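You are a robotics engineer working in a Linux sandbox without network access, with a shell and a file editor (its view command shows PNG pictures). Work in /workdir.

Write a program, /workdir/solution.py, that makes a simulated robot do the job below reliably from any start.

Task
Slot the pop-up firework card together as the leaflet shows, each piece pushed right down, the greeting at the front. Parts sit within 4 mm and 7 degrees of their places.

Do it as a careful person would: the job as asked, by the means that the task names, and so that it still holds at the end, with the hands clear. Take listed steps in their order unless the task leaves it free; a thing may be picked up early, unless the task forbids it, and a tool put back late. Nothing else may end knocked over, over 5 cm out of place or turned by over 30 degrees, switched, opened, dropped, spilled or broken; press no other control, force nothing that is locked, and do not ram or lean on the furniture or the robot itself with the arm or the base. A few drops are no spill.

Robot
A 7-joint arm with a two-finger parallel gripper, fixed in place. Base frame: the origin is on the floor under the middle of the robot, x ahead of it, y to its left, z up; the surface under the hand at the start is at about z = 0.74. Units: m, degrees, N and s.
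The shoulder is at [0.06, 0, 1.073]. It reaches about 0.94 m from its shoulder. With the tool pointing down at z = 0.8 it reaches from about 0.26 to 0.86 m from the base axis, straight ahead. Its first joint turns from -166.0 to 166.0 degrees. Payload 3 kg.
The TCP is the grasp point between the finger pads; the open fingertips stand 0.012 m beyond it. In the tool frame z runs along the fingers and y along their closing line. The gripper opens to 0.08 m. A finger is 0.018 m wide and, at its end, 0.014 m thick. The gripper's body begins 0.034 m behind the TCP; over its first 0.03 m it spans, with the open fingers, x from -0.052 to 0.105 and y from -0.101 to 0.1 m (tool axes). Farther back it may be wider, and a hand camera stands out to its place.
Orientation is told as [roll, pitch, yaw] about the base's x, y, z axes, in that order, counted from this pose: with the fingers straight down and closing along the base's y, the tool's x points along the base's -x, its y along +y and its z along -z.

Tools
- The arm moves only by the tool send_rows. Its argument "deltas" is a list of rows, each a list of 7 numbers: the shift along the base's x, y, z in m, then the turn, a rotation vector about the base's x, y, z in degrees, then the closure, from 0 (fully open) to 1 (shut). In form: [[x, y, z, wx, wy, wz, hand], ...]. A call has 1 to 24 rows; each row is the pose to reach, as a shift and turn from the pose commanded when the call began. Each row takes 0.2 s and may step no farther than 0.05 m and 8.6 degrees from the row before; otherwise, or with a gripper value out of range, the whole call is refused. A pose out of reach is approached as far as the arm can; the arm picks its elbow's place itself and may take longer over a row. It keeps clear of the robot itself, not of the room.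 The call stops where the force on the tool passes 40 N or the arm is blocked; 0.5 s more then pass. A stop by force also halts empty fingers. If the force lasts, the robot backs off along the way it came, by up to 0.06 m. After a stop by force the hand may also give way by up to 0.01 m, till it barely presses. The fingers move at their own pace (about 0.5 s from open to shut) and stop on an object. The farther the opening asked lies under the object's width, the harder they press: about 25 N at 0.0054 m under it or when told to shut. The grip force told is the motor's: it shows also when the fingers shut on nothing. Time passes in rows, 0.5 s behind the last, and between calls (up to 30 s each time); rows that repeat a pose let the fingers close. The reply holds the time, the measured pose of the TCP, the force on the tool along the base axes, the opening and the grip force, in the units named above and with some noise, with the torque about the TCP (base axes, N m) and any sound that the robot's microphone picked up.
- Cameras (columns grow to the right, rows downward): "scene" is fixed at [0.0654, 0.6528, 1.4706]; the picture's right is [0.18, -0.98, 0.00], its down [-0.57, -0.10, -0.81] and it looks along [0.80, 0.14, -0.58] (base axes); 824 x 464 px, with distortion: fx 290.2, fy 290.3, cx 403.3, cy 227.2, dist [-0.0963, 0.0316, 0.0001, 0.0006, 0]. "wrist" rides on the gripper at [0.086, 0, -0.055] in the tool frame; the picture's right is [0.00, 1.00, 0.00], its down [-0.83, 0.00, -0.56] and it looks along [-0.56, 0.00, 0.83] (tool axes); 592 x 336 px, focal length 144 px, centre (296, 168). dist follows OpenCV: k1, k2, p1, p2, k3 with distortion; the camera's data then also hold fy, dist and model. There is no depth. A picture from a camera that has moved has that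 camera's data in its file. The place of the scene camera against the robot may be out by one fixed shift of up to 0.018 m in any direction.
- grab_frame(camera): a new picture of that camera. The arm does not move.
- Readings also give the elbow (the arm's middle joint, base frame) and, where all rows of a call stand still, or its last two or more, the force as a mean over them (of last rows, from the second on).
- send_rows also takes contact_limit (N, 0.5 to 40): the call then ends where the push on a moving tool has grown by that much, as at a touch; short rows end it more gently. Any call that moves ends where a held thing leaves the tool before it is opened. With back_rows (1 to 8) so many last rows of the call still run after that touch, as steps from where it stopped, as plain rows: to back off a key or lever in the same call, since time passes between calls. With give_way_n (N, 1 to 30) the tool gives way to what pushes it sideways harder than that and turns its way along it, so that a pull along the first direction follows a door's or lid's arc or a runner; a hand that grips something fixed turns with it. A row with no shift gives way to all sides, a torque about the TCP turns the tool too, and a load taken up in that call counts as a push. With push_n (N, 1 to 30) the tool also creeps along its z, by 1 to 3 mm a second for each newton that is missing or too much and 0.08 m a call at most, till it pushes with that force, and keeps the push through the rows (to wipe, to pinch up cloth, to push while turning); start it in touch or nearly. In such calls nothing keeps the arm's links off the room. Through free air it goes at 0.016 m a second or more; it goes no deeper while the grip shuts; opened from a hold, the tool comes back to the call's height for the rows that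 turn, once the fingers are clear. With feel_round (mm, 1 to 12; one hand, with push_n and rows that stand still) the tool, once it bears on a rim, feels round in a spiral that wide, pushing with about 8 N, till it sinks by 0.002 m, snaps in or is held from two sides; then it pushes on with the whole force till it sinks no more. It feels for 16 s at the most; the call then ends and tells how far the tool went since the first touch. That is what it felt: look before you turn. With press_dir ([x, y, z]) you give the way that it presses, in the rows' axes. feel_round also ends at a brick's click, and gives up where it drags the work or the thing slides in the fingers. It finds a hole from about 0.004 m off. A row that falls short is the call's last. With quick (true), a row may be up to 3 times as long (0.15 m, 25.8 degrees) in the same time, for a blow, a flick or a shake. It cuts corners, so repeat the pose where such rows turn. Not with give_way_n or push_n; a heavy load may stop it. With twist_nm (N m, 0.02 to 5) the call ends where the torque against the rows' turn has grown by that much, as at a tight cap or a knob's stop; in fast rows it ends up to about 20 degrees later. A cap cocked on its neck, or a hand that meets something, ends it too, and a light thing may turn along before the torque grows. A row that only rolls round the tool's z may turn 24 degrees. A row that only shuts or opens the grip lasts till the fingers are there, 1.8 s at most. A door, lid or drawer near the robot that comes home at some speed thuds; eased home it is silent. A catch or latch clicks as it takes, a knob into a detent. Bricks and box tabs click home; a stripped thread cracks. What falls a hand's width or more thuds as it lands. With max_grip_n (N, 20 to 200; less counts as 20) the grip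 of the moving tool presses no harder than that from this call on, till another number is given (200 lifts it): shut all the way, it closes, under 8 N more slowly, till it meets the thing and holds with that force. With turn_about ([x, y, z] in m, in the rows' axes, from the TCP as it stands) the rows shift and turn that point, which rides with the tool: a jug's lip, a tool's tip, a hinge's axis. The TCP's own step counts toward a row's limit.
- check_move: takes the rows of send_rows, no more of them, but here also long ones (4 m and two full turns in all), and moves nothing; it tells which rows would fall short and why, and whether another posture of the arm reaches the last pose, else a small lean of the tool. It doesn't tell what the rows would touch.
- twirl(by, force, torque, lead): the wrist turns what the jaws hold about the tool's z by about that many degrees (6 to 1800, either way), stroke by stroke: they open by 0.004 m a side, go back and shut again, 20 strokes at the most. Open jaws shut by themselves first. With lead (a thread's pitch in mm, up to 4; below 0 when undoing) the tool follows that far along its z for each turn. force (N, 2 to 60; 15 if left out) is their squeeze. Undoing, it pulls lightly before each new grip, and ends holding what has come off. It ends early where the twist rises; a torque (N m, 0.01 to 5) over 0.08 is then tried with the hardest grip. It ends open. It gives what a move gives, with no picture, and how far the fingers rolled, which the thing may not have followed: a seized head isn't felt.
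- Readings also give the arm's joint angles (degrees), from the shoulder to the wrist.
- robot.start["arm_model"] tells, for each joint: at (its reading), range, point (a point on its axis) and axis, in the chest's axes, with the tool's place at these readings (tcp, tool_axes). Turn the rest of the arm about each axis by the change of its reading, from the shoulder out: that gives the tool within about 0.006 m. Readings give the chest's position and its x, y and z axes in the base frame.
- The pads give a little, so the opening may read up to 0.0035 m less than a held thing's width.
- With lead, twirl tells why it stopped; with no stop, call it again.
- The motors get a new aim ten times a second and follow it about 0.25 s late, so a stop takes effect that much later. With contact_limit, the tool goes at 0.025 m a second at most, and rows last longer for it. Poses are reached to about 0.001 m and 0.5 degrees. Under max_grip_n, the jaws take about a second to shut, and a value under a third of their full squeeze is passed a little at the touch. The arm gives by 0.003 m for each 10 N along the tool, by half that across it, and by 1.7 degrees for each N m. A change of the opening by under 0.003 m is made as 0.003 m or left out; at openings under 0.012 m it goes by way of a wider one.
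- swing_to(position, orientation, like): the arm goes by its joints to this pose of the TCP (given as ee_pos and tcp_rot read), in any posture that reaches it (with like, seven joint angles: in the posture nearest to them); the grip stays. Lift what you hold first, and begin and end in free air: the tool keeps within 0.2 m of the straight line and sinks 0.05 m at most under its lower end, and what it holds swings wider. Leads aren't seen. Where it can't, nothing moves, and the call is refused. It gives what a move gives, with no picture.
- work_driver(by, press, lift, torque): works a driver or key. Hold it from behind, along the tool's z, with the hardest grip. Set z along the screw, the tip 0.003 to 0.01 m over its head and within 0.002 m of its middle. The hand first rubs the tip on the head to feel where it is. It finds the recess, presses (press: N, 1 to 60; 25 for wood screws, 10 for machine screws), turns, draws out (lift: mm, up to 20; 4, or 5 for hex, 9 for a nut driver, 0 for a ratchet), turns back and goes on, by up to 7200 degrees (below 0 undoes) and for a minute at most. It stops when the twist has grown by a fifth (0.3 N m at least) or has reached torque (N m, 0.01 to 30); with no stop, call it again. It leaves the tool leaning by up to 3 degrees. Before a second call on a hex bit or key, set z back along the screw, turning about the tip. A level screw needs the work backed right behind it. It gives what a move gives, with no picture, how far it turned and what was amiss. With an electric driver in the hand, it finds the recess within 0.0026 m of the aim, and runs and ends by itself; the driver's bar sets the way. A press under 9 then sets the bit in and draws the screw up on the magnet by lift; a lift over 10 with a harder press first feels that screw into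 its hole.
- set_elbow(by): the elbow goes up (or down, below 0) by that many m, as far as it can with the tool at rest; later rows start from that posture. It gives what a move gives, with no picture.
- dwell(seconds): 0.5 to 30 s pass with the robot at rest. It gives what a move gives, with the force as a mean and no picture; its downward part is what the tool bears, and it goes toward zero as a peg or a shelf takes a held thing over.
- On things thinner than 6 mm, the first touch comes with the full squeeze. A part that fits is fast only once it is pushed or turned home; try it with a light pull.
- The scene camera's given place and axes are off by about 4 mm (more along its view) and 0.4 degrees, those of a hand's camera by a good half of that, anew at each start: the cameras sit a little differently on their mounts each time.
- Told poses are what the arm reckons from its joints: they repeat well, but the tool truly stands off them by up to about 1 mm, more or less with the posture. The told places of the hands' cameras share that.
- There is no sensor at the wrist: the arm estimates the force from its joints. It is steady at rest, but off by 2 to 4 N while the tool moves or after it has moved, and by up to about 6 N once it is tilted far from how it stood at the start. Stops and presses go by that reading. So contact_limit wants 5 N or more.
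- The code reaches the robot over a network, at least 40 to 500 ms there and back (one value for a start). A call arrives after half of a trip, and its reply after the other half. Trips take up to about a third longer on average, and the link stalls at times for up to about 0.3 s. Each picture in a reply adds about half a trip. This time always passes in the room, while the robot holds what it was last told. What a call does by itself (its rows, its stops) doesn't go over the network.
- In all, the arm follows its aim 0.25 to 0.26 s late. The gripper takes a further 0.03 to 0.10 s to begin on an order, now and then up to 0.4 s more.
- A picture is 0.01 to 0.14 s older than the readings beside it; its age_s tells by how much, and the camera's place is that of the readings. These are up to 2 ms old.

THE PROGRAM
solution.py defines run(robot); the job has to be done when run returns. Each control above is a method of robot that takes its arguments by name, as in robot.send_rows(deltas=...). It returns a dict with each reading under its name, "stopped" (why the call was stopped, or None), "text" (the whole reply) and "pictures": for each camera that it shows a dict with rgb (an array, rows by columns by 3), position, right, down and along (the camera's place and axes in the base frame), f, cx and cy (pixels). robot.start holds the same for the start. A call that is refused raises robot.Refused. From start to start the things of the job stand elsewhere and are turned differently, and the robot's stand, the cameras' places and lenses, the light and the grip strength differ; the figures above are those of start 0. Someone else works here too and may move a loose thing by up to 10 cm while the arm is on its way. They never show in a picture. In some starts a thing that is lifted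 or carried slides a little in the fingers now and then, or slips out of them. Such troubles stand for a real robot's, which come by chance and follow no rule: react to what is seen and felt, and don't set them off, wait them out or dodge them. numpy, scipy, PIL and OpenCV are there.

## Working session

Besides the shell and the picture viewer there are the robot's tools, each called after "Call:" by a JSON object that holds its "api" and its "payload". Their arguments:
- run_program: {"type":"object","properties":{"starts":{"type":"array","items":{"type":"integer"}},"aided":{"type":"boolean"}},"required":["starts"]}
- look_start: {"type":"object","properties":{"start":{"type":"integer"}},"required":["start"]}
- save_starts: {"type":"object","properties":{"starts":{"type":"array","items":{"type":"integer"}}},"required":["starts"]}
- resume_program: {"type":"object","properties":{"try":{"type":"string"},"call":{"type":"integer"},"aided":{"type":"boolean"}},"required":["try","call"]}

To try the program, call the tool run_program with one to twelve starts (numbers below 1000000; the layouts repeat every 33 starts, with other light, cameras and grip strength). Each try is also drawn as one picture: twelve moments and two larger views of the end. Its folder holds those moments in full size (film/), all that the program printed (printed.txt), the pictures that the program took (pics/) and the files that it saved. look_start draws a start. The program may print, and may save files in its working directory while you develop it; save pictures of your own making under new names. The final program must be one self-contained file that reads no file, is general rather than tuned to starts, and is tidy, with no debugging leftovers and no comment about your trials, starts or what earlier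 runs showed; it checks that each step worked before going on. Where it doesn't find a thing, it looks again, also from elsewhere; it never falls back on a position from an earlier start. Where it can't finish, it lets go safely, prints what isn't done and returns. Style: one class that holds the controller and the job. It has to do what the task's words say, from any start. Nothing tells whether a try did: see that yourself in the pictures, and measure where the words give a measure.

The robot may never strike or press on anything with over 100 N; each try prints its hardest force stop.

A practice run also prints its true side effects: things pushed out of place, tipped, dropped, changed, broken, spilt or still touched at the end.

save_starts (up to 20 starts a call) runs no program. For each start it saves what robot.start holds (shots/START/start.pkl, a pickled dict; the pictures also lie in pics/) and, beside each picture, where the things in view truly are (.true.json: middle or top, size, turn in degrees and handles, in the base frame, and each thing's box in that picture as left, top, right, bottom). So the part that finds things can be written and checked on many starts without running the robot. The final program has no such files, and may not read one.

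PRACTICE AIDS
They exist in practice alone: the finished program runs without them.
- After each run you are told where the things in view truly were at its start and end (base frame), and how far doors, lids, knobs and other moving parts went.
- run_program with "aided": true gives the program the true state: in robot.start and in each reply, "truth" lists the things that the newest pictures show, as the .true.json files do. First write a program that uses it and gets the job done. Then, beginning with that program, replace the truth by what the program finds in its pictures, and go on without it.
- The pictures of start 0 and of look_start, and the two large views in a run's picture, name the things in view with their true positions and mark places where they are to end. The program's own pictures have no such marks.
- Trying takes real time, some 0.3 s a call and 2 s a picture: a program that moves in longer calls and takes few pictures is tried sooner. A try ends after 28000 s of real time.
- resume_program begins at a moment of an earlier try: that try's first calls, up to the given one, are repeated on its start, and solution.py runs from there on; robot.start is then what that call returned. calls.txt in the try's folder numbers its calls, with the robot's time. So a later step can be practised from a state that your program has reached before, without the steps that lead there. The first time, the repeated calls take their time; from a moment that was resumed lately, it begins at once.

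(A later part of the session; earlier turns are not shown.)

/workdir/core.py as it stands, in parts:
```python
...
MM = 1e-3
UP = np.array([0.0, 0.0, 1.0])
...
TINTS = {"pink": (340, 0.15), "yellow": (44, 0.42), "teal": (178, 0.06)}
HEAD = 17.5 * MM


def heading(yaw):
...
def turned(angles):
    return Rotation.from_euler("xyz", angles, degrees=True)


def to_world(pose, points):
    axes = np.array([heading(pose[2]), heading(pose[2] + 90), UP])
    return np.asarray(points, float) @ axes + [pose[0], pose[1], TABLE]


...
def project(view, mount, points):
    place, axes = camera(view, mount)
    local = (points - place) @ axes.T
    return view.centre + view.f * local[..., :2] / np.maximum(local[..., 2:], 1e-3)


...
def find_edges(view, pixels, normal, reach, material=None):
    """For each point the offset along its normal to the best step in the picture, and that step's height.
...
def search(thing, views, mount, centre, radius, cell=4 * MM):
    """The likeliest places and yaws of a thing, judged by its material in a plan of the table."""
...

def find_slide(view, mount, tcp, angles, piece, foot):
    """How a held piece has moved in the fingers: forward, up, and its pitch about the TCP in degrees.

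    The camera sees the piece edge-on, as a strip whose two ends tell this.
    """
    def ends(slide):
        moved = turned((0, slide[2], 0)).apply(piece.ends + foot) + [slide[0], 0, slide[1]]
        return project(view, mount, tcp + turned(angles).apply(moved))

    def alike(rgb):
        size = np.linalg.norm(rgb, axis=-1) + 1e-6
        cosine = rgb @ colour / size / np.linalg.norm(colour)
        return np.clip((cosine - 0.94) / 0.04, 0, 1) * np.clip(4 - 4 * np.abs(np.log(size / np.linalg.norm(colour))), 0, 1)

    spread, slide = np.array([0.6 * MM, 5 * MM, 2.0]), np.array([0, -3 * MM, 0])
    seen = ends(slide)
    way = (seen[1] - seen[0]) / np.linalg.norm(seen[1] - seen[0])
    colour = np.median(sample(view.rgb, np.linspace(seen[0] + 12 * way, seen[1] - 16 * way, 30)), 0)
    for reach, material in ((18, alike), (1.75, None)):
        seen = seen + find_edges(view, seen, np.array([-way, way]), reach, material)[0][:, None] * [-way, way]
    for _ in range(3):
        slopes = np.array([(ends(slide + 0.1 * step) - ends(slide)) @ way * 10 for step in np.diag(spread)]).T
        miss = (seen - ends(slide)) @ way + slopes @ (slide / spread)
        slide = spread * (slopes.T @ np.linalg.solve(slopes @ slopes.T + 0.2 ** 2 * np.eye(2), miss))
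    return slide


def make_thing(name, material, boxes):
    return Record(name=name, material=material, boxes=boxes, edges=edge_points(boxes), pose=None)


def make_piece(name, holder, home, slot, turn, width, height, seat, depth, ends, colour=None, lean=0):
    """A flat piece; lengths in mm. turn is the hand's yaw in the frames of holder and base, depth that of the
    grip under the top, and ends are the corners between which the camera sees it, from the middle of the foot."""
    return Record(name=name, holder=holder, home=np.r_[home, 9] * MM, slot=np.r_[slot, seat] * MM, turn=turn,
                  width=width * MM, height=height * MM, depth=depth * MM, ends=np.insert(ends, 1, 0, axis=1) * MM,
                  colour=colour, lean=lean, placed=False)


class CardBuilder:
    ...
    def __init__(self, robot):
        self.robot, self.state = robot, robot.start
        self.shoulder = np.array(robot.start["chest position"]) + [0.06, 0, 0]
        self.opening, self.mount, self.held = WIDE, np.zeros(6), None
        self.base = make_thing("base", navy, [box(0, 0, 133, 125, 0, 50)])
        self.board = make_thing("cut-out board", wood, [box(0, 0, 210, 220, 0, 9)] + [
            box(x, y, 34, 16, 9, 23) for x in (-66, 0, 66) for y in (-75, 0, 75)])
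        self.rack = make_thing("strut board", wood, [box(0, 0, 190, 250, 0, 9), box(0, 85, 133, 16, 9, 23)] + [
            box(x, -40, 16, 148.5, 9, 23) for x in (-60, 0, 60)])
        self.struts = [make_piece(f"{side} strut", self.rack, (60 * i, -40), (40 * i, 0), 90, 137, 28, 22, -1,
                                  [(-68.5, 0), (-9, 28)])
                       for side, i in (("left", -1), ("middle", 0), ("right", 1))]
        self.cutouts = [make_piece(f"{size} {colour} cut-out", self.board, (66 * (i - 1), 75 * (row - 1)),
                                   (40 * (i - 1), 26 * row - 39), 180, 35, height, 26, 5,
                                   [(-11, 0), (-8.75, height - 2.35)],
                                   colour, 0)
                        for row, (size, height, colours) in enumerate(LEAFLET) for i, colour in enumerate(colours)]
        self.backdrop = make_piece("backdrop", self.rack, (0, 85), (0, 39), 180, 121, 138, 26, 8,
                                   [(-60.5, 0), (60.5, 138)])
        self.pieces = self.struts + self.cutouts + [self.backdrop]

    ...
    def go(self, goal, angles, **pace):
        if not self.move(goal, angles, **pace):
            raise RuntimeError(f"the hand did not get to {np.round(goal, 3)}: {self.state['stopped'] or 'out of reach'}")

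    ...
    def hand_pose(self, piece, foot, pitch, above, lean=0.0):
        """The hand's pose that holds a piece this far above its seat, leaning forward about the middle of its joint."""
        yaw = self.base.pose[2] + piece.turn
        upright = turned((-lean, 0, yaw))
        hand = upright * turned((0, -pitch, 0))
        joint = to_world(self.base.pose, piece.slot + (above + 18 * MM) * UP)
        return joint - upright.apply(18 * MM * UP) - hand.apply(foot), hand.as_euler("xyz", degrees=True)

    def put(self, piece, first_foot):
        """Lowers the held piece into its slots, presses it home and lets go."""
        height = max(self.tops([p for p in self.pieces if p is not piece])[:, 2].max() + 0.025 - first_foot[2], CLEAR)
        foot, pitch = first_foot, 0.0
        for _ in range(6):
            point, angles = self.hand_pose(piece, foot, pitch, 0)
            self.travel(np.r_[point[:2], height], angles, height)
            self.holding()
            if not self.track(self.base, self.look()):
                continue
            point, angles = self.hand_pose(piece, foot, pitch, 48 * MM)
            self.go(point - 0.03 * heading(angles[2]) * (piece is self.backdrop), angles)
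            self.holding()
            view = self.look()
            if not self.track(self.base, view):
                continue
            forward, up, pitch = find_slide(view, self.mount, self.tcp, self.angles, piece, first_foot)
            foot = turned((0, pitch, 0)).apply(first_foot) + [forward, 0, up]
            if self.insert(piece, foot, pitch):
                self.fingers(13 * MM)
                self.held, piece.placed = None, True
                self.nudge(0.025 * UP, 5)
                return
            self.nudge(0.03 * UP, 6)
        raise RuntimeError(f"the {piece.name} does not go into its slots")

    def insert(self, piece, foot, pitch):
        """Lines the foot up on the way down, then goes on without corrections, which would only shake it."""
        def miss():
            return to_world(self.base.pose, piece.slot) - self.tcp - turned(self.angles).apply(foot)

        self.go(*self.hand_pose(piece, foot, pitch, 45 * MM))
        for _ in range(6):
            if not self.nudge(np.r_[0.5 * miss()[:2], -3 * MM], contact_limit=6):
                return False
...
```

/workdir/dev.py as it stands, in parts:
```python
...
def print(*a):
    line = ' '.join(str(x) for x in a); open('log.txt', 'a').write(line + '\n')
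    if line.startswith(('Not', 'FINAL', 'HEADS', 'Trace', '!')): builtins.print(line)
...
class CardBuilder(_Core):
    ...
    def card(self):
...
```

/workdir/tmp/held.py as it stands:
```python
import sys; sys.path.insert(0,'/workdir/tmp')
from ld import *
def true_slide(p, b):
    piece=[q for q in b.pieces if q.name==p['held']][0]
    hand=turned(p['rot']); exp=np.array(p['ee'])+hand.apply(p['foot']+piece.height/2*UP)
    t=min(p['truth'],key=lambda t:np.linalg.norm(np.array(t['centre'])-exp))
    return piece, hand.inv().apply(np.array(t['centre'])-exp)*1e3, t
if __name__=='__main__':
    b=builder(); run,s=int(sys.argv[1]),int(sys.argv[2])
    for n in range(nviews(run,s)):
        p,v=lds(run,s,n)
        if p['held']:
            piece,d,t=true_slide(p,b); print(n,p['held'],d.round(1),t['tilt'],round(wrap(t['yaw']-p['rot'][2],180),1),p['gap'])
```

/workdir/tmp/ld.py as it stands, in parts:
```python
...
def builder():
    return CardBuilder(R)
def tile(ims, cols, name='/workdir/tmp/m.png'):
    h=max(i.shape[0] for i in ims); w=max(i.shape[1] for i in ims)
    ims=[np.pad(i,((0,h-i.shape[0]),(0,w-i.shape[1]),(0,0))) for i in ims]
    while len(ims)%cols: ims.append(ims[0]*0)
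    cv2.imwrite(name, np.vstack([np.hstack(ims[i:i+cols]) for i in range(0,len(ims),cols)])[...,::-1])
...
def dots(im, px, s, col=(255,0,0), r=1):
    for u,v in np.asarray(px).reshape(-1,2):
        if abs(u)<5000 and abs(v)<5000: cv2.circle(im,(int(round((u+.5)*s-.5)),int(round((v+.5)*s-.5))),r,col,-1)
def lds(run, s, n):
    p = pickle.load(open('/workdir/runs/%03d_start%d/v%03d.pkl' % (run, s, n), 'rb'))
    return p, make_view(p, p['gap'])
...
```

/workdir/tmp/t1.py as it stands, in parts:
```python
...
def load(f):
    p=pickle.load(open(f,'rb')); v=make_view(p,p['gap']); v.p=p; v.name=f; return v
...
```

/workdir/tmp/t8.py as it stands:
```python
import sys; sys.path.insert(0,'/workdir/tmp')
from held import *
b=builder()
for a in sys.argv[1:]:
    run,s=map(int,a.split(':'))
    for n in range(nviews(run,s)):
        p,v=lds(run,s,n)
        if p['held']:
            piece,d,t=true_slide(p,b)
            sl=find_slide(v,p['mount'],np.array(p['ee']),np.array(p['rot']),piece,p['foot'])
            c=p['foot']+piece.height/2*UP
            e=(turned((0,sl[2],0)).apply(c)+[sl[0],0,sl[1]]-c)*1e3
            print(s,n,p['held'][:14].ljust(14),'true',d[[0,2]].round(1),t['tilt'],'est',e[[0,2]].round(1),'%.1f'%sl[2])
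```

```bash
cd /workdir && for s in 1 2; do echo == $s; grep -E "CARD|STOP|False" runs/015_start$s/log.txt | cut -c1-150 | tail -12; done; echo == 0; grep -vE "track.*True|foot" runs/015_start0/log.txt | cut -c1-150 | tail -62; echo == 6; tail -8 runs/015_start6/log.txt | cut -c1-170
```

```text
== 1
   insert False off [ 0.6  0.  12.4] [ 0.  -0.2 -0. ] [4.2, 0.8, 1.7]
   CARD -39,0/0 1,-1/0 42,0/0 | +1,-0/0 +0,-0/0 +1,-1/0 +2,-1/0 +1,-1/0 +1,-1/2 
   STOP stopped in row 10: the force on the tool changed by as much as was ask [0.492 0.389 0.889] [2.4, 2.5, 4.6]
   insert False off [ 0.   1.  11.9] [ 0.1  0.1 -0. ] [2.4, 2.5, 4.6]
   CARD -39,0/0 1,-1/0 42,0/0 | +1,-0/0 +0,+0/0 +1,-1/0 +4,-1/5 +5,-1/5 +1,-0/0 +1,-1/0 
   STOP stopped in row 10: the force on the tool changed by as much as was ask [0.522 0.36  0.889] [3.7, 1.5, 3.8]
   insert False off [ 0.3  0.8 12.2] [0.1 0.  0.1] [3.7, 1.5, 3.8]
   CARD -39,0/0 1,0/0 42,0/0 | +1,-0/0 +1,-0/0 +1,-1/0 +4,-1/5 +2,-1/0 +1,-1/0 +1,-1/0 +6,+0/5 
   CARD -40,0/0 1,0/0 41,-1/0 | +1,-0/0 +1,+0/0 +1,-0/0 +4,-1/5 +1,-0/0 +1,-1/0 +1,-1/0 +6,+0/5 +6,-1/5 
   insert False off [-0.4  0.4 -4.4] [0.2 0.1 0.1] [3.1, 0.1, 0.8]
   insert False off [ 0.6  1.  -4.3] [ 0.3 -0.1 -0.2] [4.6, 0.3, 1.7]
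   CARD -39,0/0 1,0/0 41,0/0 | +1,-0/0 +3,+1/5 +3,+0/5 +3,-0/4 +1,+0/0 +2,-0/0 +6,-0/5 +6,+0/5 +6,-0/5 bd +1,-0/0
== 2
   CARD -40,-1/0 1,-1/0 41,-2/0 | +0,-1/0 
   CARD -40,-1/0 1,0/0 41,-2/0 | +1,-1/0 +0,-1/0 
   CARD -40,-1/0 1,0/0 41,-2/0 | +1,-1/0 +0,-1/0 -0,-1/0 
   CARD -40,-1/0 1,0/0 40,-2/0 | -0,-1/0 +0,-1/0 -0,-1/0 -3,-0/5 
   CARD -40,-1/0 1,0/0 40,-2/0 | +0,-1/0 +0,-1/0 +0,-1/0 -3,-0/5 +1,-2/3 
   CARD -40,-1/0 0,0/0 40,-1/0 | -0,-1/0 +0,-1/0 -0,-1/0 -3,-0/5 +1,-4/5 -0,-0/0 
   CARD -42,-1/0 -1,-1/0 39,0/0 | -2,-2/0 -1,-1/0 -2,-0/0 +2,-1/5 -1,-2/5 -2,+0/0 -6,-2/5 
   STOP stopped in row 9: the force on the tool changed by as much as was aske [0.563 0.384 0.889] [-1.3, -1.0, 2.5]
   insert False off [ 0.7  0.7 12.7] [ 0.3  0.2 -0.2] [-1.3, -1.0, 2.5]
   CARD -40,-1/0 1,0/0 41,-1/0 | -0,-2/0 +1,-1/0 -0,-1/0 +4,-1/5 +3,-3/6 +0,-1/0 -4,-2/5 +1,-3/3 
   CARD -40,-1/0 1,0/0 41,-1/0 | -0,-2/0 +1,-1/0 -0,-0/0 +4,-1/5 +3,-3/6 +0,-0/0 -4,-2/5 +1,-4/5 +1,-3/2 
   CARD -39,-2/0 0,-1/0 41,-1/0 | +1,-2/0 +1,-1/0 +0,-1/0 +4,-1/5 +3,-3/6 +0,-0/0 +6,-1/5 +1,-4/5 +0,-4/5 bd +2,-1/0
== 0
   insert True off [0.3 0.7 0. ] [ 0.1 -0.2 -0. ] [2.8, 1.6, -0.9]
   CARD -40,0/0 0,0/0 40,0/0 | -2,+1/5 
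short yellow cut-out clock 229.4 call 189
   slide [-0.05  0.33  1.11]
   insert True off [ 0.2 -0.5  0.1] [ 0.1 -0.2 -0.4] [1.8, 1.8, 1.1]
   CARD -40,1/0 0,0/0 40,0/0 | -2,+1/5 -1,-0/0 
short teal cut-out clock 263.9 call 222
   slide [-0.05  0.29  1.  ]
   insert True off [ 0.5 -0.3  0.1] [-0.1 -0.  -0.3] [0.1, 0.7, -1.3]
   CARD -40,0/0 0,0/0 40,0/0 | -2,+1/5 -0,-0/0 +0,+0/0 
medium yellow cut-out clock 300.2 call 255
   slide [-0.04 -0.96  0.67]
   insert True off [ 0.1 -0.3 -0.9] [ 0.2 -0.  -0.1] [1.9, 1.2, -0.5]
   CARD -41,0/0 0,0/0 40,0/0 | -0,+0/0 -0,-0/0 -0,+1/0 -0,-0/0 
medium teal cut-out clock 334.5 call 288
   slide [ 0.03 -0.16 -0.8 ]
   STOP stopped in row 10: the force on the tool changed by as much as was ask [0.618 0.223 0.862] [2.6, 1.7, 0.1]
   insert False off [ 0.6 -0.5 11.9] [ 0.  -0.1 -0. ] [2.6, 1.7, 0.1]
   slide [ 0.04  0.3  -0.98]
   STOP stopped in row 10: the force on the tool changed by as much as was ask [0.618 0.224 0.862] [1.3, 2.2, 0.0]
   insert False off [ 1.1 -0.  12.4] [0.3 0.1 0. ] [1.3, 2.2, 0.0]
   slide [-0.01 -0.45  0.19]
   insert True off [-0.4  1.   0.4] [0.4 0.1 0.1] [1.3, 1.7, -1.9]
   CARD -41,0/0 0,0/0 40,0/0 | +0,-0/0 -0,-0/0 -0,+0/0 +0,-1/0 -1,-0/0 
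medium pink cut-out clock 395.2 call 347
   slide [-0.01 -0.    0.13]
   insert True off [-0.2  0.5  0.2] [ 0.1  0.1 -0.1] [2.1, 1.1, -0.3]
   CARD -40,0/0 0,0/0 41,0/0 | +0,-0/0 -0,-0/0 +0,+0/0 +0,-1/0 -1,+0/0 +0,-0/0 
tall teal cut-out clock 431.2 call 381
   slide [ 0.    0.06 -0.01]
   insert True off [ 0.2 -0.2 -0. ] [-0.1 -0.1  0. ] [2.1, 0.8, 1.2]
   CARD -41,0/0 0,0/0 41,0/0 | +0,-0/0 -0,-0/0 -0,+1/0 +0,-1/0 -1,+0/0 +0,-0/0 +0,-1/1 
tall pink cut-out clock 466.6 call 413
   slide [-0.    0.33  0.24]
   insert True off [-0.2  0.2  0.8] [-0.1  0.1  0. ] [0.8, 0.7, -0.3]
   CARD -41,0/0 0,0/0 41,0/0 | +0,-0/0 -0,-0/0 +0,+0/0 +0,-1/0 -1,+0/0 +0,-0/0 +0,+0/0 -0,+0/0 
tall yellow cut-out clock 500.4 call 445
   slide [-0.01  0.09  0.29]
   insert True off [ 0.3 -0.4 -0.1] [ 0.2 -0.   0.2] [1.1, 1.8, 1.0]
   CARD -40,0/0 0,0/0 40,0/0 | +0,+0/0 -0,-0/0 +0,+0/0 +0,-1/0 -1,+0/0 +0,-0/0 +0,+0/0 -0,+0/0 +0,-1/0 
backdrop clock 536.0 call 478
 slide strut board [  0.801   0.097 330.906] -> [  0.777   0.092 330.906] [-0.    -0.085  0.025] 90
   slide [-0.27  3.23  5.94]
   STOP stopped in row 6: the force on the tool changed by as much as was aske [0.652 0.262 0.914] [1.2, 1.3, -1.3]
   insert False off [-0.2 -0.  21. ] [ 0.1 -0.1  0.1] [1.2, 1.3, -1.3]
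   slide [-0.07 -0.38  1.65]
   STOP stopped in row 7: the force on the tool changed by as much as was aske [0.653 0.26  0.917] [1.2, 1.0, -0.9]
   insert False off [ 0.4 -0.7 20.3] [-0.1 -0.1  0.1] [1.2, 1.0, -0.9]
   slide [-0.33  1.61  7.57]
   STOP stopped in row 8: the force on the tool changed by as much as was aske [0.653 0.261 0.911] [1.9, 1.1, -1.4]
   insert False off [ 0.1 -1.1 16.3] [-0.4 -0.4  0.1] [1.9, 1.1, -1.4]
   slide [-0.2   4.06  4.3 ]
   STOP stopped in row 4: the force on the tool changed by as much as was aske [0.652 0.261 0.915] [1.2, 1.0, 0.7]
   insert False off [-0.4 -0.5 22. ] [ 0.  -0.  -0.1] [1.2, 1.0, 0.7]
   slide [-0.15 -8.93  3.7 ]
   STOP stopped in row 11: the force on the tool changed by as much as was ask [0.655 0.261 0.915] [0.8, 2.3, 0.4]
   insert False off [1.4 0.  9.3] [ 0.3 -0.3  0.5] [0.8, 2.3, 0.4]
   slide [-0.17  3.5   3.65]
   STOP stopped in row 6: the force on the tool changed by as much as was aske [0.652 0.262 0.915] [1.4, 1.8, -0.4]
   insert False off [-0.2  0.4 21.7] [-0.1 -0.  -0. ] [1.4, 1.8, -0.4]
Not finished: the backdrop does not go into its slots.
cpu 10.557886451
== 6
   CARD -40,0/0 0,0/0 39,0/0 | +0,+0/0 -1,+0/0 
short teal cut-out clock 276.9 call 228
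  track v040 cut-out board True 0.72 [ 0.1  -0.73  0.07] (array([ 0.4, -0.3]), -0.2)
   foot [  0.589   0.    -59.199]
   STOP stopped in row 10: the held thing left the tool; the commanded pose is [0.514 0.293 0.971] [0.2, 0.9, -0.1]
   SOUND ['heard: thud']
Not finished: the hand did not get to [0.577 0.245 0.971]: stopped in row 10: the held thing left the tool; the commanded pose is now the measured one.
cpu 8.527699682
```

View /workdir/runs/015_start6/film.png

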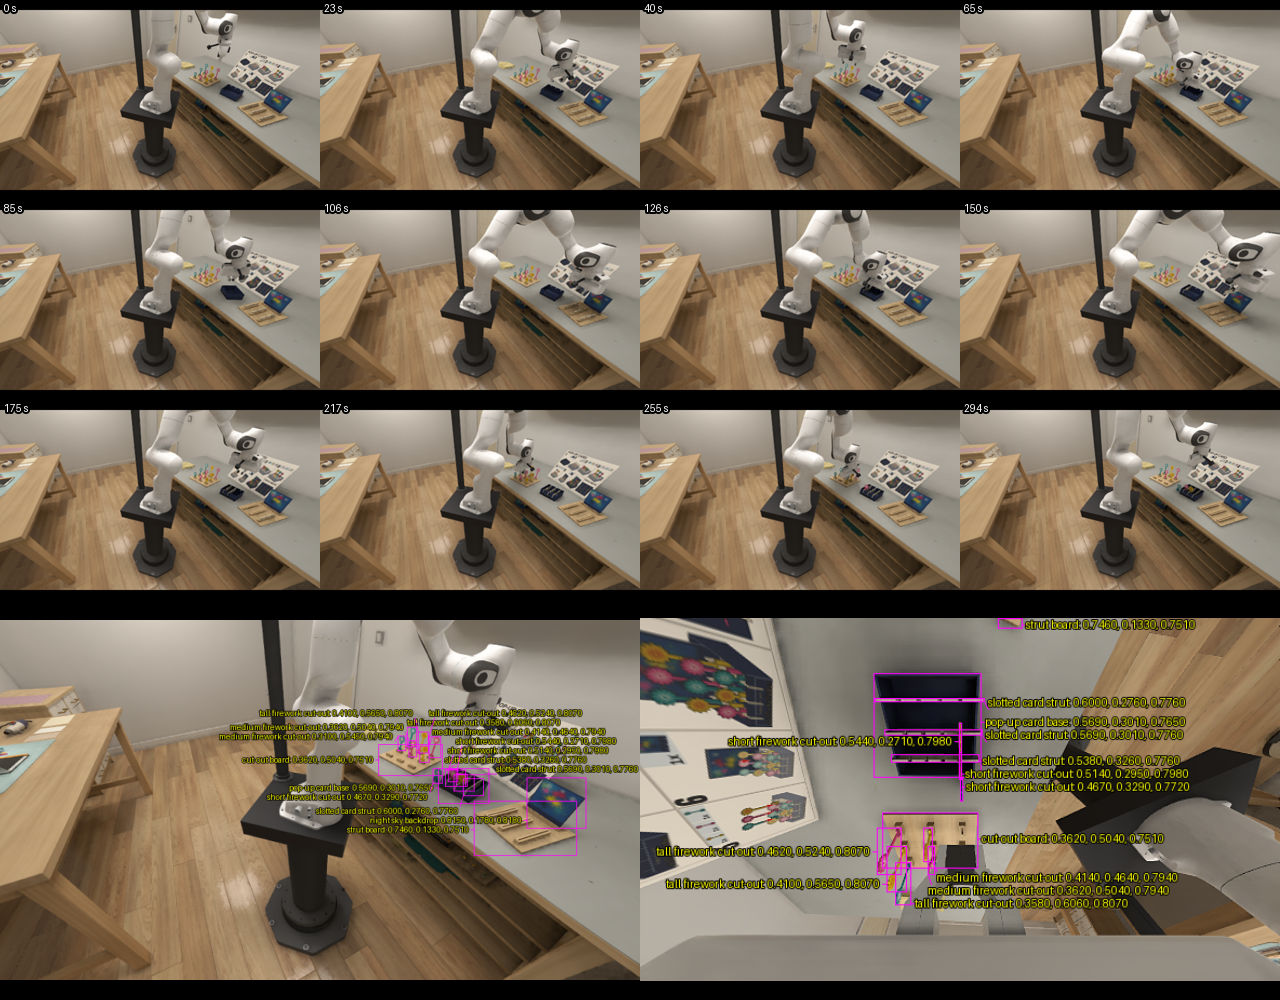

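```bash
cd /workdir && tail -12 runs/015_start6/calls.txt | cut -c1-250; python3 tmp/t8.py 15:6; python3 tmp/t8.py 15:1 | tail -32 | awk 'NR%2==0'
```

```text
228 277.0 s grab_frame
229 278.4 s send_rows
230 279.6 s send_rows
231 282.4 s send_rows
232 283.4 s send_rows
233 283.4 s grab_frame
234 284.5 s send_rows
235 286.3 s send_rows
236 287.7 s send_rows
237 289.3 s send_rows
238 290.9 s send_rows
239 293.5 s send_rows
6 21 left strut     true [ 0.4 -0.3] 0 est [-0.1 -0. ] 0.1
6 22 left strut     true [0.6 0.3] 0 est [-0.1 -0. ] 0.1
6 25 middle strut   true [ 0.3 -0.3] 1 est [-0.  -0.2] 0.0
6 26 middle strut   true [-0.4  0.4] 1 est [-0.4 -0.4] 0.8
6 29 right strut    true [ 0.9 -0.1] 0 est [0.  0.3] -0.1
6 30 right strut    true [ 0.2 -0.6] 0 est [-0.4 -0.5] 0.7
6 33 short pink cut true [-0.6  0.3] 1 est [-0.1  0.7] 0.3
6 34 short pink cut true [-0.   0.6] 0 est [-0.2  0.5] 0.5
6 37 short yellow c true [-0.6  0.5] 0 est [-0.8  0.3] 1.6
6 38 short yellow c true [ 0.4 -0.3] 0 est [-0.4  0.3] 0.9
1 26 right strut    true [-1.6 -0.2] 0 est [-0.9 -1.3] 1.5
1 30 short pink cut true [-0.8  0.1] 0 est [-0.3  0.6] 0.5
1 34 short yellow c true [-1.   0.4] 0 est [-0.4  0.6] 0.7
1 38 short teal cut true [-1.  1.] 1 est [0.2 1.3] -0.3
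1 42 medium yellow  true [-1.6  0.1] 0 est [0.1 0.7] -0.1
1 46 medium teal cu true [-1.  0.] 0 est [-0.2  0.6] 0.2
1 50 medium pink cu true [-1.6  0.4] 0 est [-2.3  0.4] 3.1
1 52 medium pink cu true [-1.1 -0.8] 2 est [0.  0.5] -0.0
1 56 tall teal cut- true [-0.5 -0.7] 0 est [-1.3 -0. ] 1.4
1 58 tall teal cut- true [-0.2  0.2] 1 est [-0.1  1.1] 0.1
1 62 tall pink cut- true [-1.9 -0. ] 0 est [-1.5  0.3] 1.5
1 64 tall pink cut- true [-1.3 -0.2] 2 est [0.2 0.9] -0.2
1 68 tall yellow cu true [-1.1 -0.9] 0 est [ 0.  -0.6] -0.1
1 74 backdrop       true [-1.   0.2] 0 est [ 0.6 -7.7] -0.5
1 76 backdrop       true [-1.3 -1. ] 0 est [ 0.5 -8.4] -0.5
1 78 backdrop       true [ 0.5 -0.8] 1 est [ 1.4 -7.9] -1.2
```

```bash
cd /workdir && cat > tmp/t10.py <<'E'
import sys; sys.path.insert(0,'/workdir/tmp')
from held import *
b=builder(); ims=[]
for a in sys.argv[1:]:
    run,s,n=map(int,a.split(':'))
    p,v=lds(run,s,n); piece=[q for q in b.pieces if q.name==p['held']][0]
    sl=find_slide(v,p['mount'],np.array(p['ee']),np.array(p['rot']),piece,p['foot'])
    im=cv2.resize(np.uint8(np.clip(v.rgb,0,1.5)**0.7*190),None,fx=4,fy=4,interpolation=cv2.INTER_CUBIC)
    for k,(q,col) in enumerate((((0,0,0),(0,255,0)),(sl,(255,0,0)))):
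        c=turned((0,q[2],0)).apply(piece.ends+p['foot'])+[q[0],0,q[1]]
        dots(im,project(v,p['mount'],np.array(p['ee'])+turned(p['rot']).apply(c))+[(-6,6)[k],0],4,col,2)
    ims.append(im[300:1200,271*4:321*4])
tile(ims,len(ims))
E
grep -n "" runs/015_start0/log.txt | grep track | tail -4 | cut -c1-60; python3 tmp/t10.py 15:1:50 15:1:56 15:1:62 15:1:74 15:0:44 15:0:46 15:0:72 15:0:74
```

```text
150:  track v081 base True 0.84 [ 0.12  0.33 -0.03] (array([
151:  track v082 base True 0.84 [-0.34 -0.33 -0.11] (array([
155:  track v083 base True 0.84 [0.18 0.56 0.14] (array([-0.
156:  track v084 base True 0.85 [-0.5  -0.3  -0.03] (array([Traceback (most recent call last):
  File "/workdir/tmp/t10.py", line 6, in <module>
    p,v=lds(run,s,n); piece=[q for q in b.pieces if q.name==p['held']][0]
                            ~~~~~~~~~~~~~~~~~~~~~~~~~~~~~~~~~~~~~~~~~~^^^
IndexError: list index out of range
```

View /workdir/tmp/m.png

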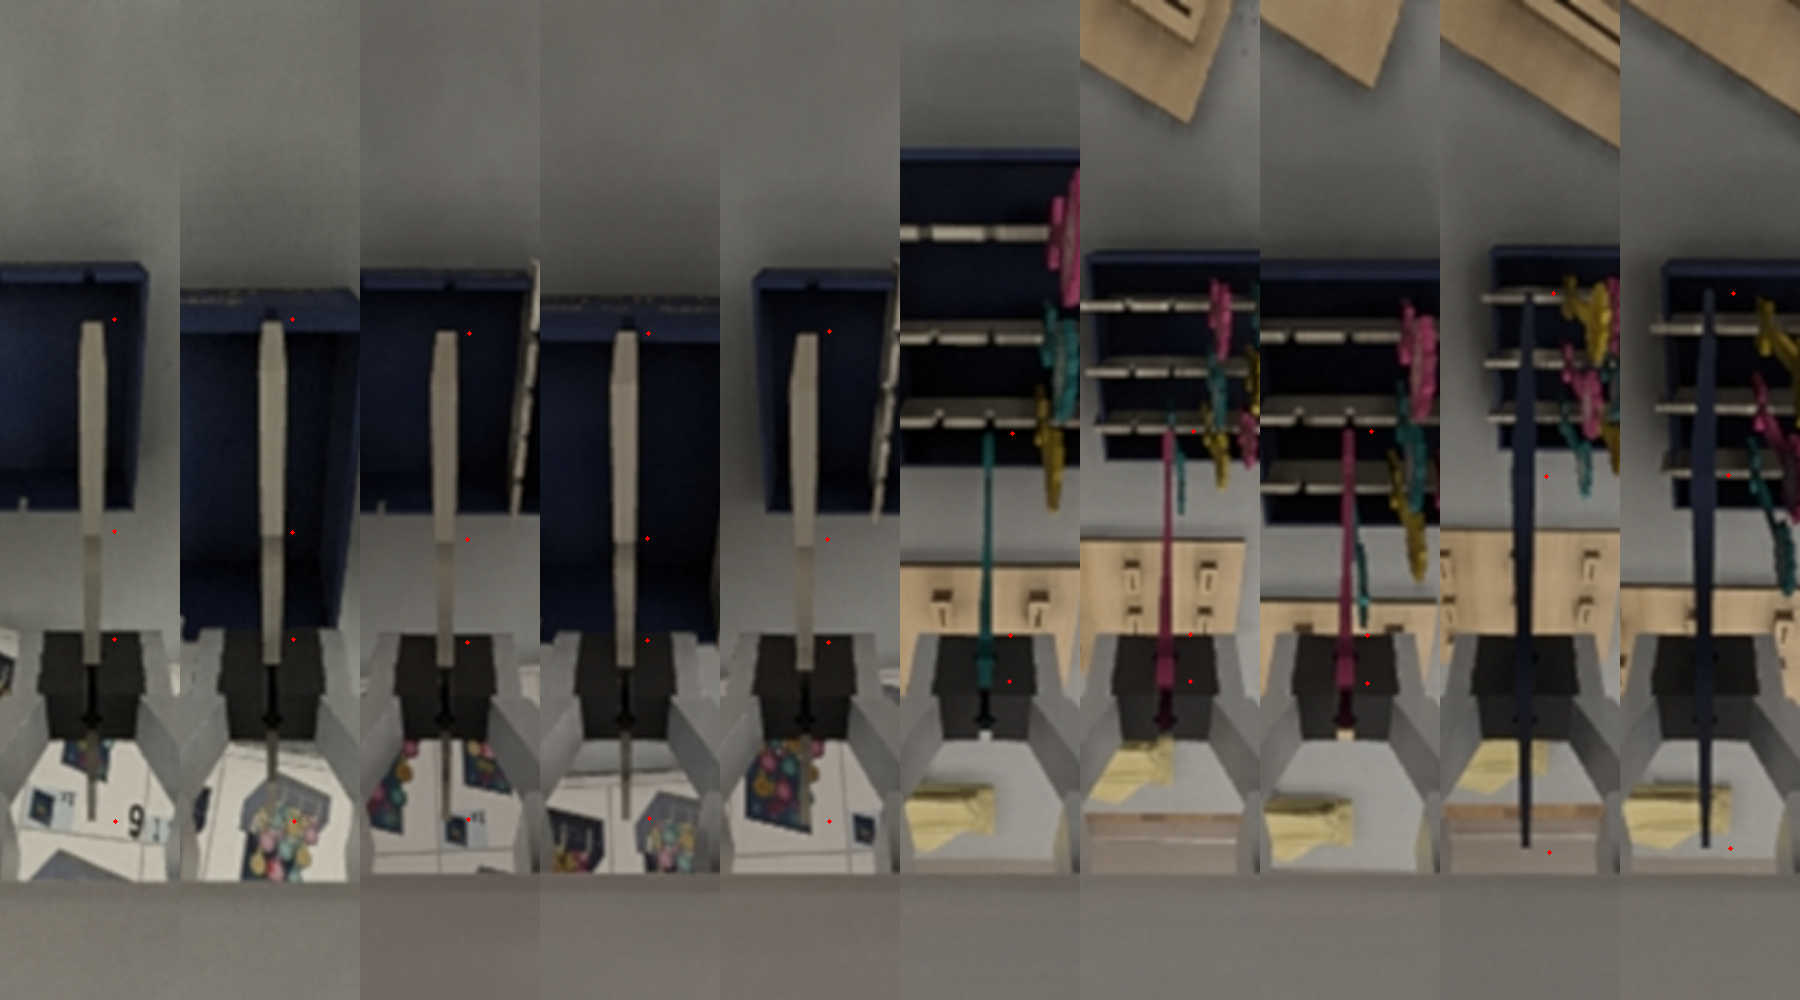

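```bash
cd /workdir && python3 tmp/t8.py 15:0 | sed -n '15,40p' | awk 'NR%2==0' | cut -c1-80; python3 tmp/t10.py 15:1:50 15:1:56 15:1:62 15:1:74 15:0:47 15:0:49 15:0:74 15:0:76
```

```text
0 48 medium teal cu true [-0.5 -0.4] 0 est [ 0.6 -0.1] -0.8
0 50 medium teal cu true [0.2 0.1] 1 est [0.7 0.3] -1.0
0 52 medium teal cu true [-0.4 -0.8] 1 est [-0.1 -0.5] 0.2
0 56 medium pink cu true [-0.3 -0. ] 0 est [-0.1 -0. ] 0.1
0 60 tall teal cut- true [ 0.5 -0.1] 0 est [0.  0.1] -0.0
0 64 tall pink cut- true [0.2 0.5] 0 est [-0.2  0.3] 0.2
0 68 tall yellow cu true [-0.6 -0.1] 0 est [-0.3  0.1] 0.3
0 74 backdrop       true [-0.1 -0.3] 0 est [-6.6  3.6] 5.9
0 76 backdrop       true [ 0.2 -0.7] 6 est [-1.9 -0.3] 1.7
0 78 backdrop       true [ 2.1 -0.1] 3 est [-8.5  2.2] 7.6
0 80 backdrop       true [ 2.  -0.6] 10 est [-4.8  4.3] 4.3
0 82 backdrop       true [ 2.5 -0.7] 6 est [-4.1 -8.8] 3.7
0 84 backdrop       true [ 3.3 -0.3] 6 est [-4.1  3.6] 3.7
```

View /workdir/tmp/m.png

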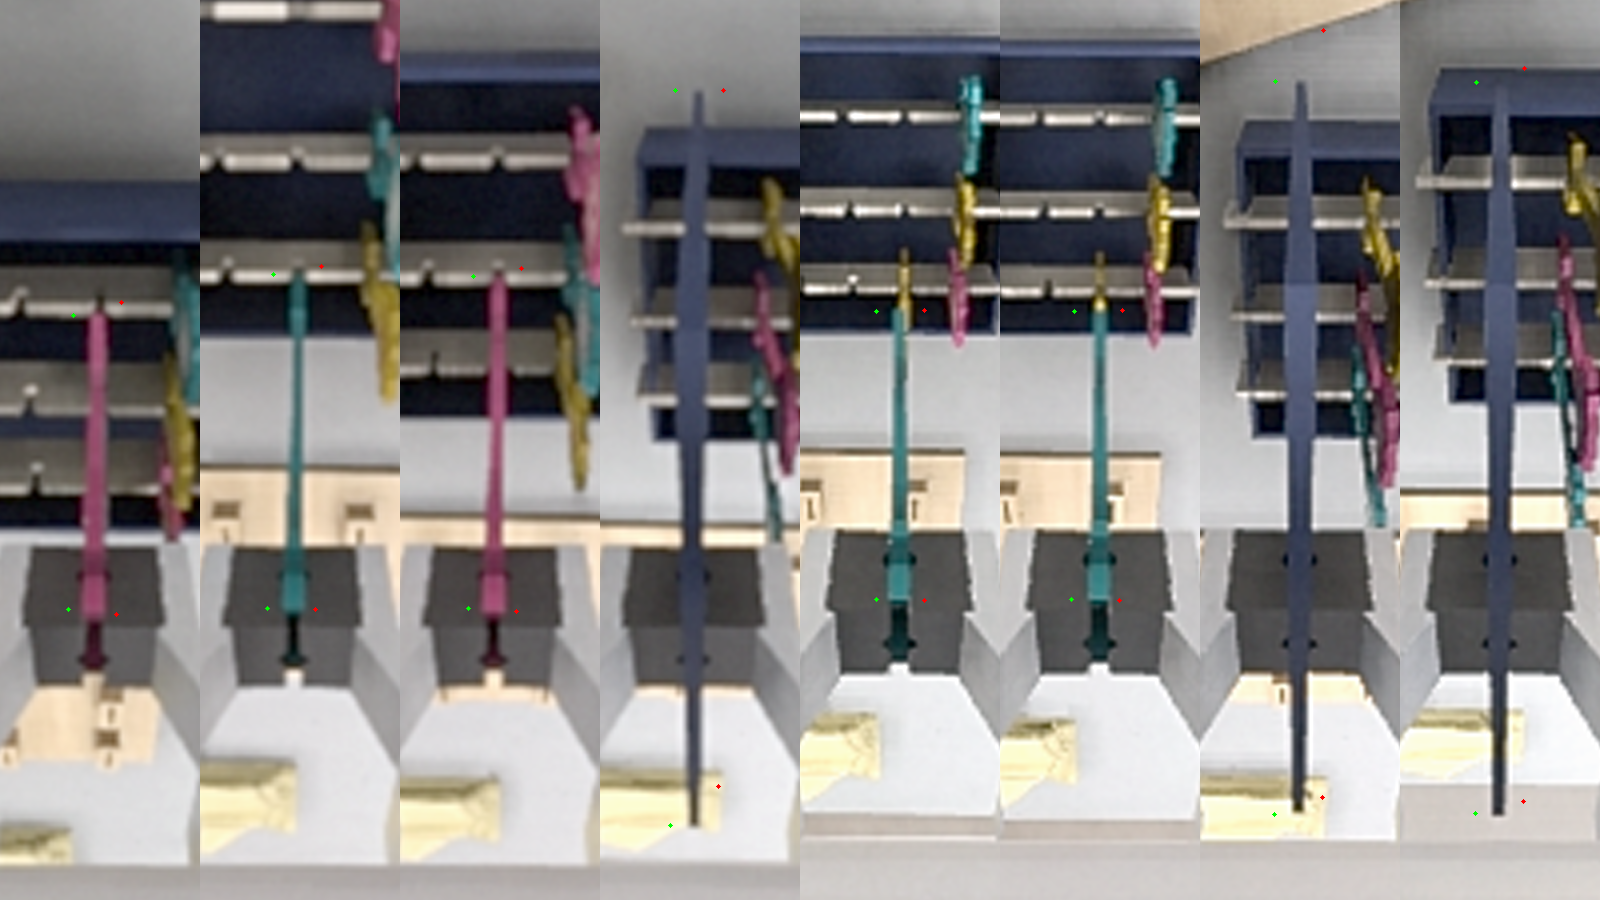

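```bash
cd /workdir && cat > tmp/t11.py <<'E'
import sys; sys.path.insert(0,'/workdir/tmp')
from ld import *
import re
for a in sys.argv[1:]:
    run,s=map(int,a.split(':')); d='runs/%03d_start%d/'%(run,s)
    tr=pickle.load(open(d+'trace.pk','rb')); log=open(d+'log.txt').read()
    b=builder()
    for piece in b.cutouts:
        rows=[t for t in tr if t[0]=='insert '+piece.name]
        if not rows: continue
        seg=log.split(piece.name+' clock')[1]; card=re.search(r'CARD (.*)',seg); ins=re.findall(r'insert True off (.*?\]) (.*?\])',seg); sl=re.findall(r'slide (\[.*?\])',seg.split('CARD')[0])
        if not card: continue
        k=[i for i,t in enumerate(rows) if abs(t[1][2]+0.0006)<1e-9]; k=[i for i in k if i>k[-1]-11 and all(j in k for j in range(i,k[-1]))]
        z0=rows[k[-1]][2][2]
        print(s,piece.name[:11].ljust(11),card.group(1).split('|')[1].split()[-1].ljust(8),sl[-1],*ins[0],'z',' '.join('%.1f'%((t[2][2]-z0)*1e3) for t in rows[k[-1]-3:-1]),'F',' '.join('%.1f'%t[4][2] for t in rows[k[-1]-3:-1]))
E
python3 tmp/t11.py 15:0 15:2 15:1
```

```text
0 short pink  -2,+1/5  [-0.05  0.04  1.03] [0.3 0.7 0. ] [ 0.1 -0.2 -0. ] z 0.2 0.1 0.1 0.0 0.2 0.2 F -1.1 0.5 1.0 3.0 -0.9 -1.5
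0 short yello -1,-0/0  [-0.05  0.33  1.11] [ 0.2 -0.5  0.1] [ 0.1 -0.2 -0.4] z 0.6 0.1 0.1 0.0 0.2 0.2 F 1.2 2.1 3.3 4.6 1.1 0.6
0 short teal  +0,+0/0  [-0.05  0.29  1.  ] [ 0.5 -0.3  0.1] [-0.1 -0.  -0.3] z 0.1 0.1 0.0 0.0 0.1 0.1 F -0.7 -0.8 0.5 2.8 -1.3 -1.3
0 medium yell -0,-0/0  [-0.04 -0.96  0.67] [ 0.1 -0.3 -0.9] [ 0.2 -0.  -0.1] z 0.2 0.2 0.0 0.0 0.0 0.0 F -1.2 -1.2 1.4 1.3 -0.5 -0.9
0 medium teal -1,-0/0  [-0.01 -0.45  0.19] [-0.4  1.   0.4] [0.4 0.1 0.1] z 0.9 0.0 0.0 0.0 0.9 1.0 F -0.8 -0.6 -0.6 0.8 -1.9 -1.9
0 medium pink +0,-0/0  [-0.01 -0.    0.13] [-0.2  0.5  0.2] [ 0.1  0.1 -0.1] z 0.1 0.0 0.0 0.0 0.1 0.1 F -0.3 0.9 1.2 3.2 -0.3 -1.1
0 tall teal c +0,-1/1  [ 0.    0.06 -0.01] [ 0.2 -0.2 -0. ] [-0.1 -0.1  0. ] z 0.2 0.1 0.0 0.0 0.1 0.1 F 0.8 0.9 3.2 3.4 1.2 0.8
0 tall pink c -0,+0/0  [-0.    0.33  0.24] [-0.2  0.2  0.8] [-0.1  0.1  0. ] z 0.1 0.2 0.0 0.0 0.9 1.0 F 0.9 0.8 2.7 3.0 -0.3 -0.3
0 tall yellow +0,-1/0  [-0.01  0.09  0.29] [ 0.3 -0.4 -0.1] [ 0.2 -0.   0.2] z 0.2 0.2 0.0 0.0 0.1 1.2 F 0.7 0.6 2.9 3.1 1.0 0.2
2 short pink  +0,-1/0  [-0.05 -0.74  0.9 ] [-0.4 -0.4  0.3] [ 0.1 -0.   0.2] z 0.7 0.1 0.0 0.0 0.8 0.8 F 1.6 1.8 3.9 3.9 0.9 0.9
2 short yello +0,-1/0  [-0.03  0.16  0.54] [-0.5 -0.1  0.1] [0.1 0.1 0.2] z 0.2 0.0 0.0 0.0 0.0 0.0 F 1.9 4.1 4.4 5.0 2.8 2.2
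2 short teal  -0,-1/0  [-0.02  0.47  0.56] [-0.4  0.   0.4] [ 0.   0.1 -0.2] z 0.5 0.5 0.1 0.0 0.1 0.1 F 2.0 2.1 3.7 4.9 2.8 2.2
2 medium yell -3,-0/5  [-0.05  0.16  1.22] [0.5 0.1 0.1] [0.4 0.1 0. ] z 0.3 0.4 0.1 0.0 0.1 0.1 F 1.8 1.9 3.3 4.1 1.8 1.4
2 medium teal +1,-2/3  [0.   0.15 0.  ] [0.3 0.4 0.7] [ 0.4 -0.1 -0.1] z 1.0 0.0 0.0 0.0 0.8 0.9 F 1.7 2.3 4.2 4.2 1.3 1.3
2 medium pink -0,-0/0  [-0.01 -0.15  0.27] [-0.5  0.5 -0.1] [-0.3  0.1 -0. ] z 0.1 0.1 0.0 0.0 0.1 0.1 F 1.1 2.9 3.5 5.8 1.4 0.9
2 tall teal c -6,-2/5  [-0.04 -0.02  1.08] [-0.3  0.3  0.6] [ 0.2 -0.  -0. ] z 0.9 0.1 0.0 0.0 0.9 1.0 F 1.6 2.6 4.4 4.4 1.0 1.1
2 tall pink c +1,-3/3  [ 0.01  0.31 -0.35] [0.6 0.1 1.1] [ 0.1 -0.3 -0.2] z 0.2 0.2 0.0 0.0 0.9 0.9 F 2.5 2.6 4.8 5.0 1.7 1.6
2 tall yellow +1,-3/2  [-0.01  0.24  0.24] [ 0.3  0.2 -0.4] [0.1 0.  0.2] z 0.5 0.1 0.1 0.0 0.1 0.1 F 0.4 2.8 3.8 5.8 1.8 1.3
1 short pink  +1,-0/1  [-0.02  0.6   0.54] [ 0.5 -0.6  1.5] [0.2 0.  0. ] z 1.3 0.2 0.0 0.0 0.9 1.1 F 3.1 3.1 4.9 5.6 1.8 1.9
1 short yello -0,-0/0  [-0.03  0.63  0.73] [0.3 0.5 0.5] [0.3 0.  0.1] z 0.7 0.2 0.2 0.0 0.1 0.1 F 1.9 2.8 3.0 4.4 2.3 1.8
1 short teal  +2,-0/0  [ 0.03  1.29 -0.29] [0.1 0.2 1.3] [0.1 0.1 0.2] z 0.6 0.1 0.1 0.0 0.1 0.1 F 2.2 2.2 3.7 4.2 2.1 1.6
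1 medium yell +2,-0/1  [ 0.01  0.67 -0.11] [0.4 0.  0.6] [ 0.3 -0.1  0.4] z 0.3 0.1 0.1 0.0 0.2 0.1 F 1.7 3.5 4.2 6.5 2.2 1.6
1 medium teal +1,-1/0  [-0.    0.59  0.23] [ 0.3 -0.7  0.5] [ 0.  -0.2 -0.1] z 0.5 0.1 0.1 0.0 0.1 0.1 F 2.1 3.7 4.6 6.6 2.6 2.1
1 medium pink +1,-1/2  [ 0.01  0.46 -0.04] [-0.1 -0.2  1.4] [ 0.  -0.3 -0.2] z 0.7 0.1 0.1 0.0 1.0 1.1 F 3.7 5.2 4.7 6.5 3.5 3.5
1 tall teal c +1,-1/0  [0.01 1.1  0.1 ] [0.8 0.5 0.9] [ 0.2 -0.1 -0.1] z 0.5 0.1 0.1 0.0 0.2 0.2 F 2.1 3.2 4.7 6.6 2.6 2.0
1 tall pink c +6,+0/5  [ 0.02  0.93 -0.19] [ 0.6 -0.1  0.6] [-0.1 -0.3  0.1] z 0.6 0.1 0.1 0.0 0.1 0.2 F 0.8 1.8 3.1 5.1 1.1 0.4
1 tall yellow +6,-1/5  [-0.   -0.6  -0.05] [-0.1  0.2 -0.6] [ 0.2 -0.1  0.1] z 0.7 0.0 0.0 0.0 0.0 0.0 F 3.0 3.8 5.2 5.5 3.4 3.0
```

```bash
cd /workdir && python3 - <<'E'
s=open('core.py').read()
old=s[s.index("def find_slide"):s.index("def make_thing")]
new='''def find_slide(view, mount, tcp, angles, piece, foot):
    """How a held piece has moved in the fingers: forward, up, and its pitch about the TCP in degrees.

    The camera sees the piece edge-on, as a light or dark strip whose two ends tell this.
    """
    def ends(slide):
        moved = turned((0, slide[2], 0)).apply(piece.ends + foot) + [slide[0], 0, slide[1]]
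        return project(view, mount, tcp + turned(angles).apply(moved))

    def solve(spread, seen):
        slide, used = np.zeros(3), slice(2 - len(seen), 2)
        for _ in range(3):
            slopes = np.array([(ends(slide + 0.1 * step) - ends(slide))[used] @ way * 10 for step in np.diag(spread)]).T
            miss = (seen - ends(slide)[used]) @ way + slopes @ (slide / spread)
            slide = spread * (slopes.T @ np.linalg.solve(slopes @ slopes.T + 0.3 ** 2 * np.eye(len(seen)), miss))
        return slide

    def end(guess, outward, reach):
        for span, material in ((reach, lambda rgb: piece.shade * np.log(np.abs(rgb.mean(-1)) + 0.05)), (1.5, None)):
            guess = guess + find_edges(view, guess[None], outward[None], span, material)[0] * outward
        return guess

    loose, firm = np.array([0.5 * MM, 5 * MM, 2.0]), np.array([0.4 * MM, 1 * MM, 0.2])
    bottom, top = ends([0, -4 * MM, 0])
    way = (top - bottom) / np.linalg.norm(top - bottom)
    top = end(top, way, 18)
    bottom = end(ends(solve(loose * [1, 1, 0.1], np.array([top])))[0], -way, 5)
    slide = solve(loose, np.array([bottom, top]))
    return slide if slide[1] < -1.5 * MM or abs(slide[2] * foot[2]) > 0.09 else solve(firm, np.array([bottom, top]))


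'''
s=s.replace(old,new)
s=s.replace("def make_piece(name, holder, home, slot, turn, width, height, seat, depth, ends, colour=None, lean=0):","def make_piece(name, holder, home, slot, turn, width, height, seat, depth, ends, colour=None, lean=0, shade=1):")
s=s.replace("colour=colour, lean=lean, placed=False)","colour=colour, lean=lean, shade=shade, placed=False)")
s=s.replace("[(-60.5, 0), (60.5, 138)])","[(-60.5, 0), (60.5, 138)], shade=-1)")
s=s.replace("colour, 0)","colour, 3 * (row > 0))")
s=s.replace("slot=np.r_[slot, seat] * MM","slot=np.r_[slot, seat] * MM + [0, 0.4 * MM, 0]")
s=s.replace("point, angles = self.hand_pose(piece, foot, pitch, 48 * MM)","point, angles = self.hand_pose(piece, foot, pitch, 38 * MM + 0.3 * min(piece.height, 0.12))")
s=s.replace('''        def miss():
            return to_world(self.base.pose, piece.slot) - self.tcp - turned(self.angles).apply(foot)

        self.go(*self.hand_pose(piece, foot, pitch, 45 * MM))
''','''        def miss():
            joint = foot + turned((0, pitch, 0)).apply(JOINT)
            return to_world(self.base.pose, piece.slot + JOINT) - self.tcp - turned(self.angles).apply(joint)

        self.go(*self.hand_pose(piece, foot, pitch, 40 * MM, piece.lean))
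''')
s=s.replace('''        joint = to_world(self.base.pose, piece.slot + (above + 18 * MM) * UP)
        return joint - upright.apply(18 * MM * UP) - hand.apply(foot)''','''        joint = to_world(self.base.pose, piece.slot + JOINT + above * UP)
        return joint - upright.apply(JOINT) - hand.apply(foot)''')
s=s.replace("HEAD = 17.5 * MM\n","HEAD = 17.5 * MM\nJOINT = 16 * MM * UP\n")
open('core.py','w').write(s)
E
sed -i "s/p\['foot'\])$/p['foot'])/" tmp/t8.py; grep -n "upright = turned" core.py; python3 tmp/t8.py 13:6 13:1 | awk 'NR%2==0' | cut -c1-70
```

```text
691:        upright = turned((-lean, 0, yaw))
6 20 left strut     true [ 0.5 -0. ] 0 est [ 0.6 -0.3] -0.1
6 24 middle strut   true [0.4 0.3] 0 est [-0.4  0.1] 0.0
6 28 right strut    true [ 0.1 -0.6] 0 est [ 0.3 -0.6] -0.0
6 32 short pink cut true [ 0.1 -0.7] 1 est [-0.3  0.2] 0.1
6 36 short yellow c true [-0.8 -0. ] 0 est [-0.4 -0.1] 0.2
6 40 short teal cut true [-0.1 -0.4] 0 est [-0.3  0.5] 0.1
6 44 medium yellow  true [ 1.1 -6.2] 0 est [ 0.3 -5.7] -0.4
6 46 medium yellow  true [ 0.9 -6.2] 1 est [-1.9 -6.1] 2.5
6 48 medium yellow  true [ 0.6 -6.3] 1 est [-1.7 -6.3] 2.2
6 50 medium yellow  true [ 1.1 -5.7] 1 est [-2.  -5.7] 2.7
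6 52 medium yellow  true [  0.7 -10.4] 1 est [ 0.3 -9.5] -0.5
1 17 left strut     true [ 0.7 -0.6] 1 est [ 0.6 -0.2] -0.0
1 21 middle strut   true [-0.1 -0.3] 0 est [-0.2  0.2] 0.0
1 25 right strut    true [0.7 0.1] 1 est [0.5 0.5] -0.0
1 29 short pink cut true [-1.4  0.3] 0 est [1.1 1.5] -2.2
1 33 short yellow c true [-1.1  0. ] 0 est [-0.3  0.2] 0.1
1 37 short teal cut true [-0.6 -0.2] 0 est [1.1 0.6] -2.2
1 41 medium yellow  true [-1.6 -0.3] 0 est [3.1 1. ] -4.3
1 45 medium teal cu true [-0.9 -0.3] 0 est [-1.9 -0.1] 2.7
1 49 medium pink cu true [-1.8 -0.2] 0 est [-0.4  0.1] 0.1
1 53 tall teal cut- true [-0.1  0.7] 0 est [-2.3  1.3] 2.4
1 57 tall pink cut- true [-1.2 -0. ] 0 est [-0.8  0.7] 0.9
1 61 tall yellow cu true [-1.6 -0.2] 0 est [-0.6  0.5] 0.3
1 67 backdrop       true [-1.9  0.1] 0 est [-0.  -0.7] 0.0
```

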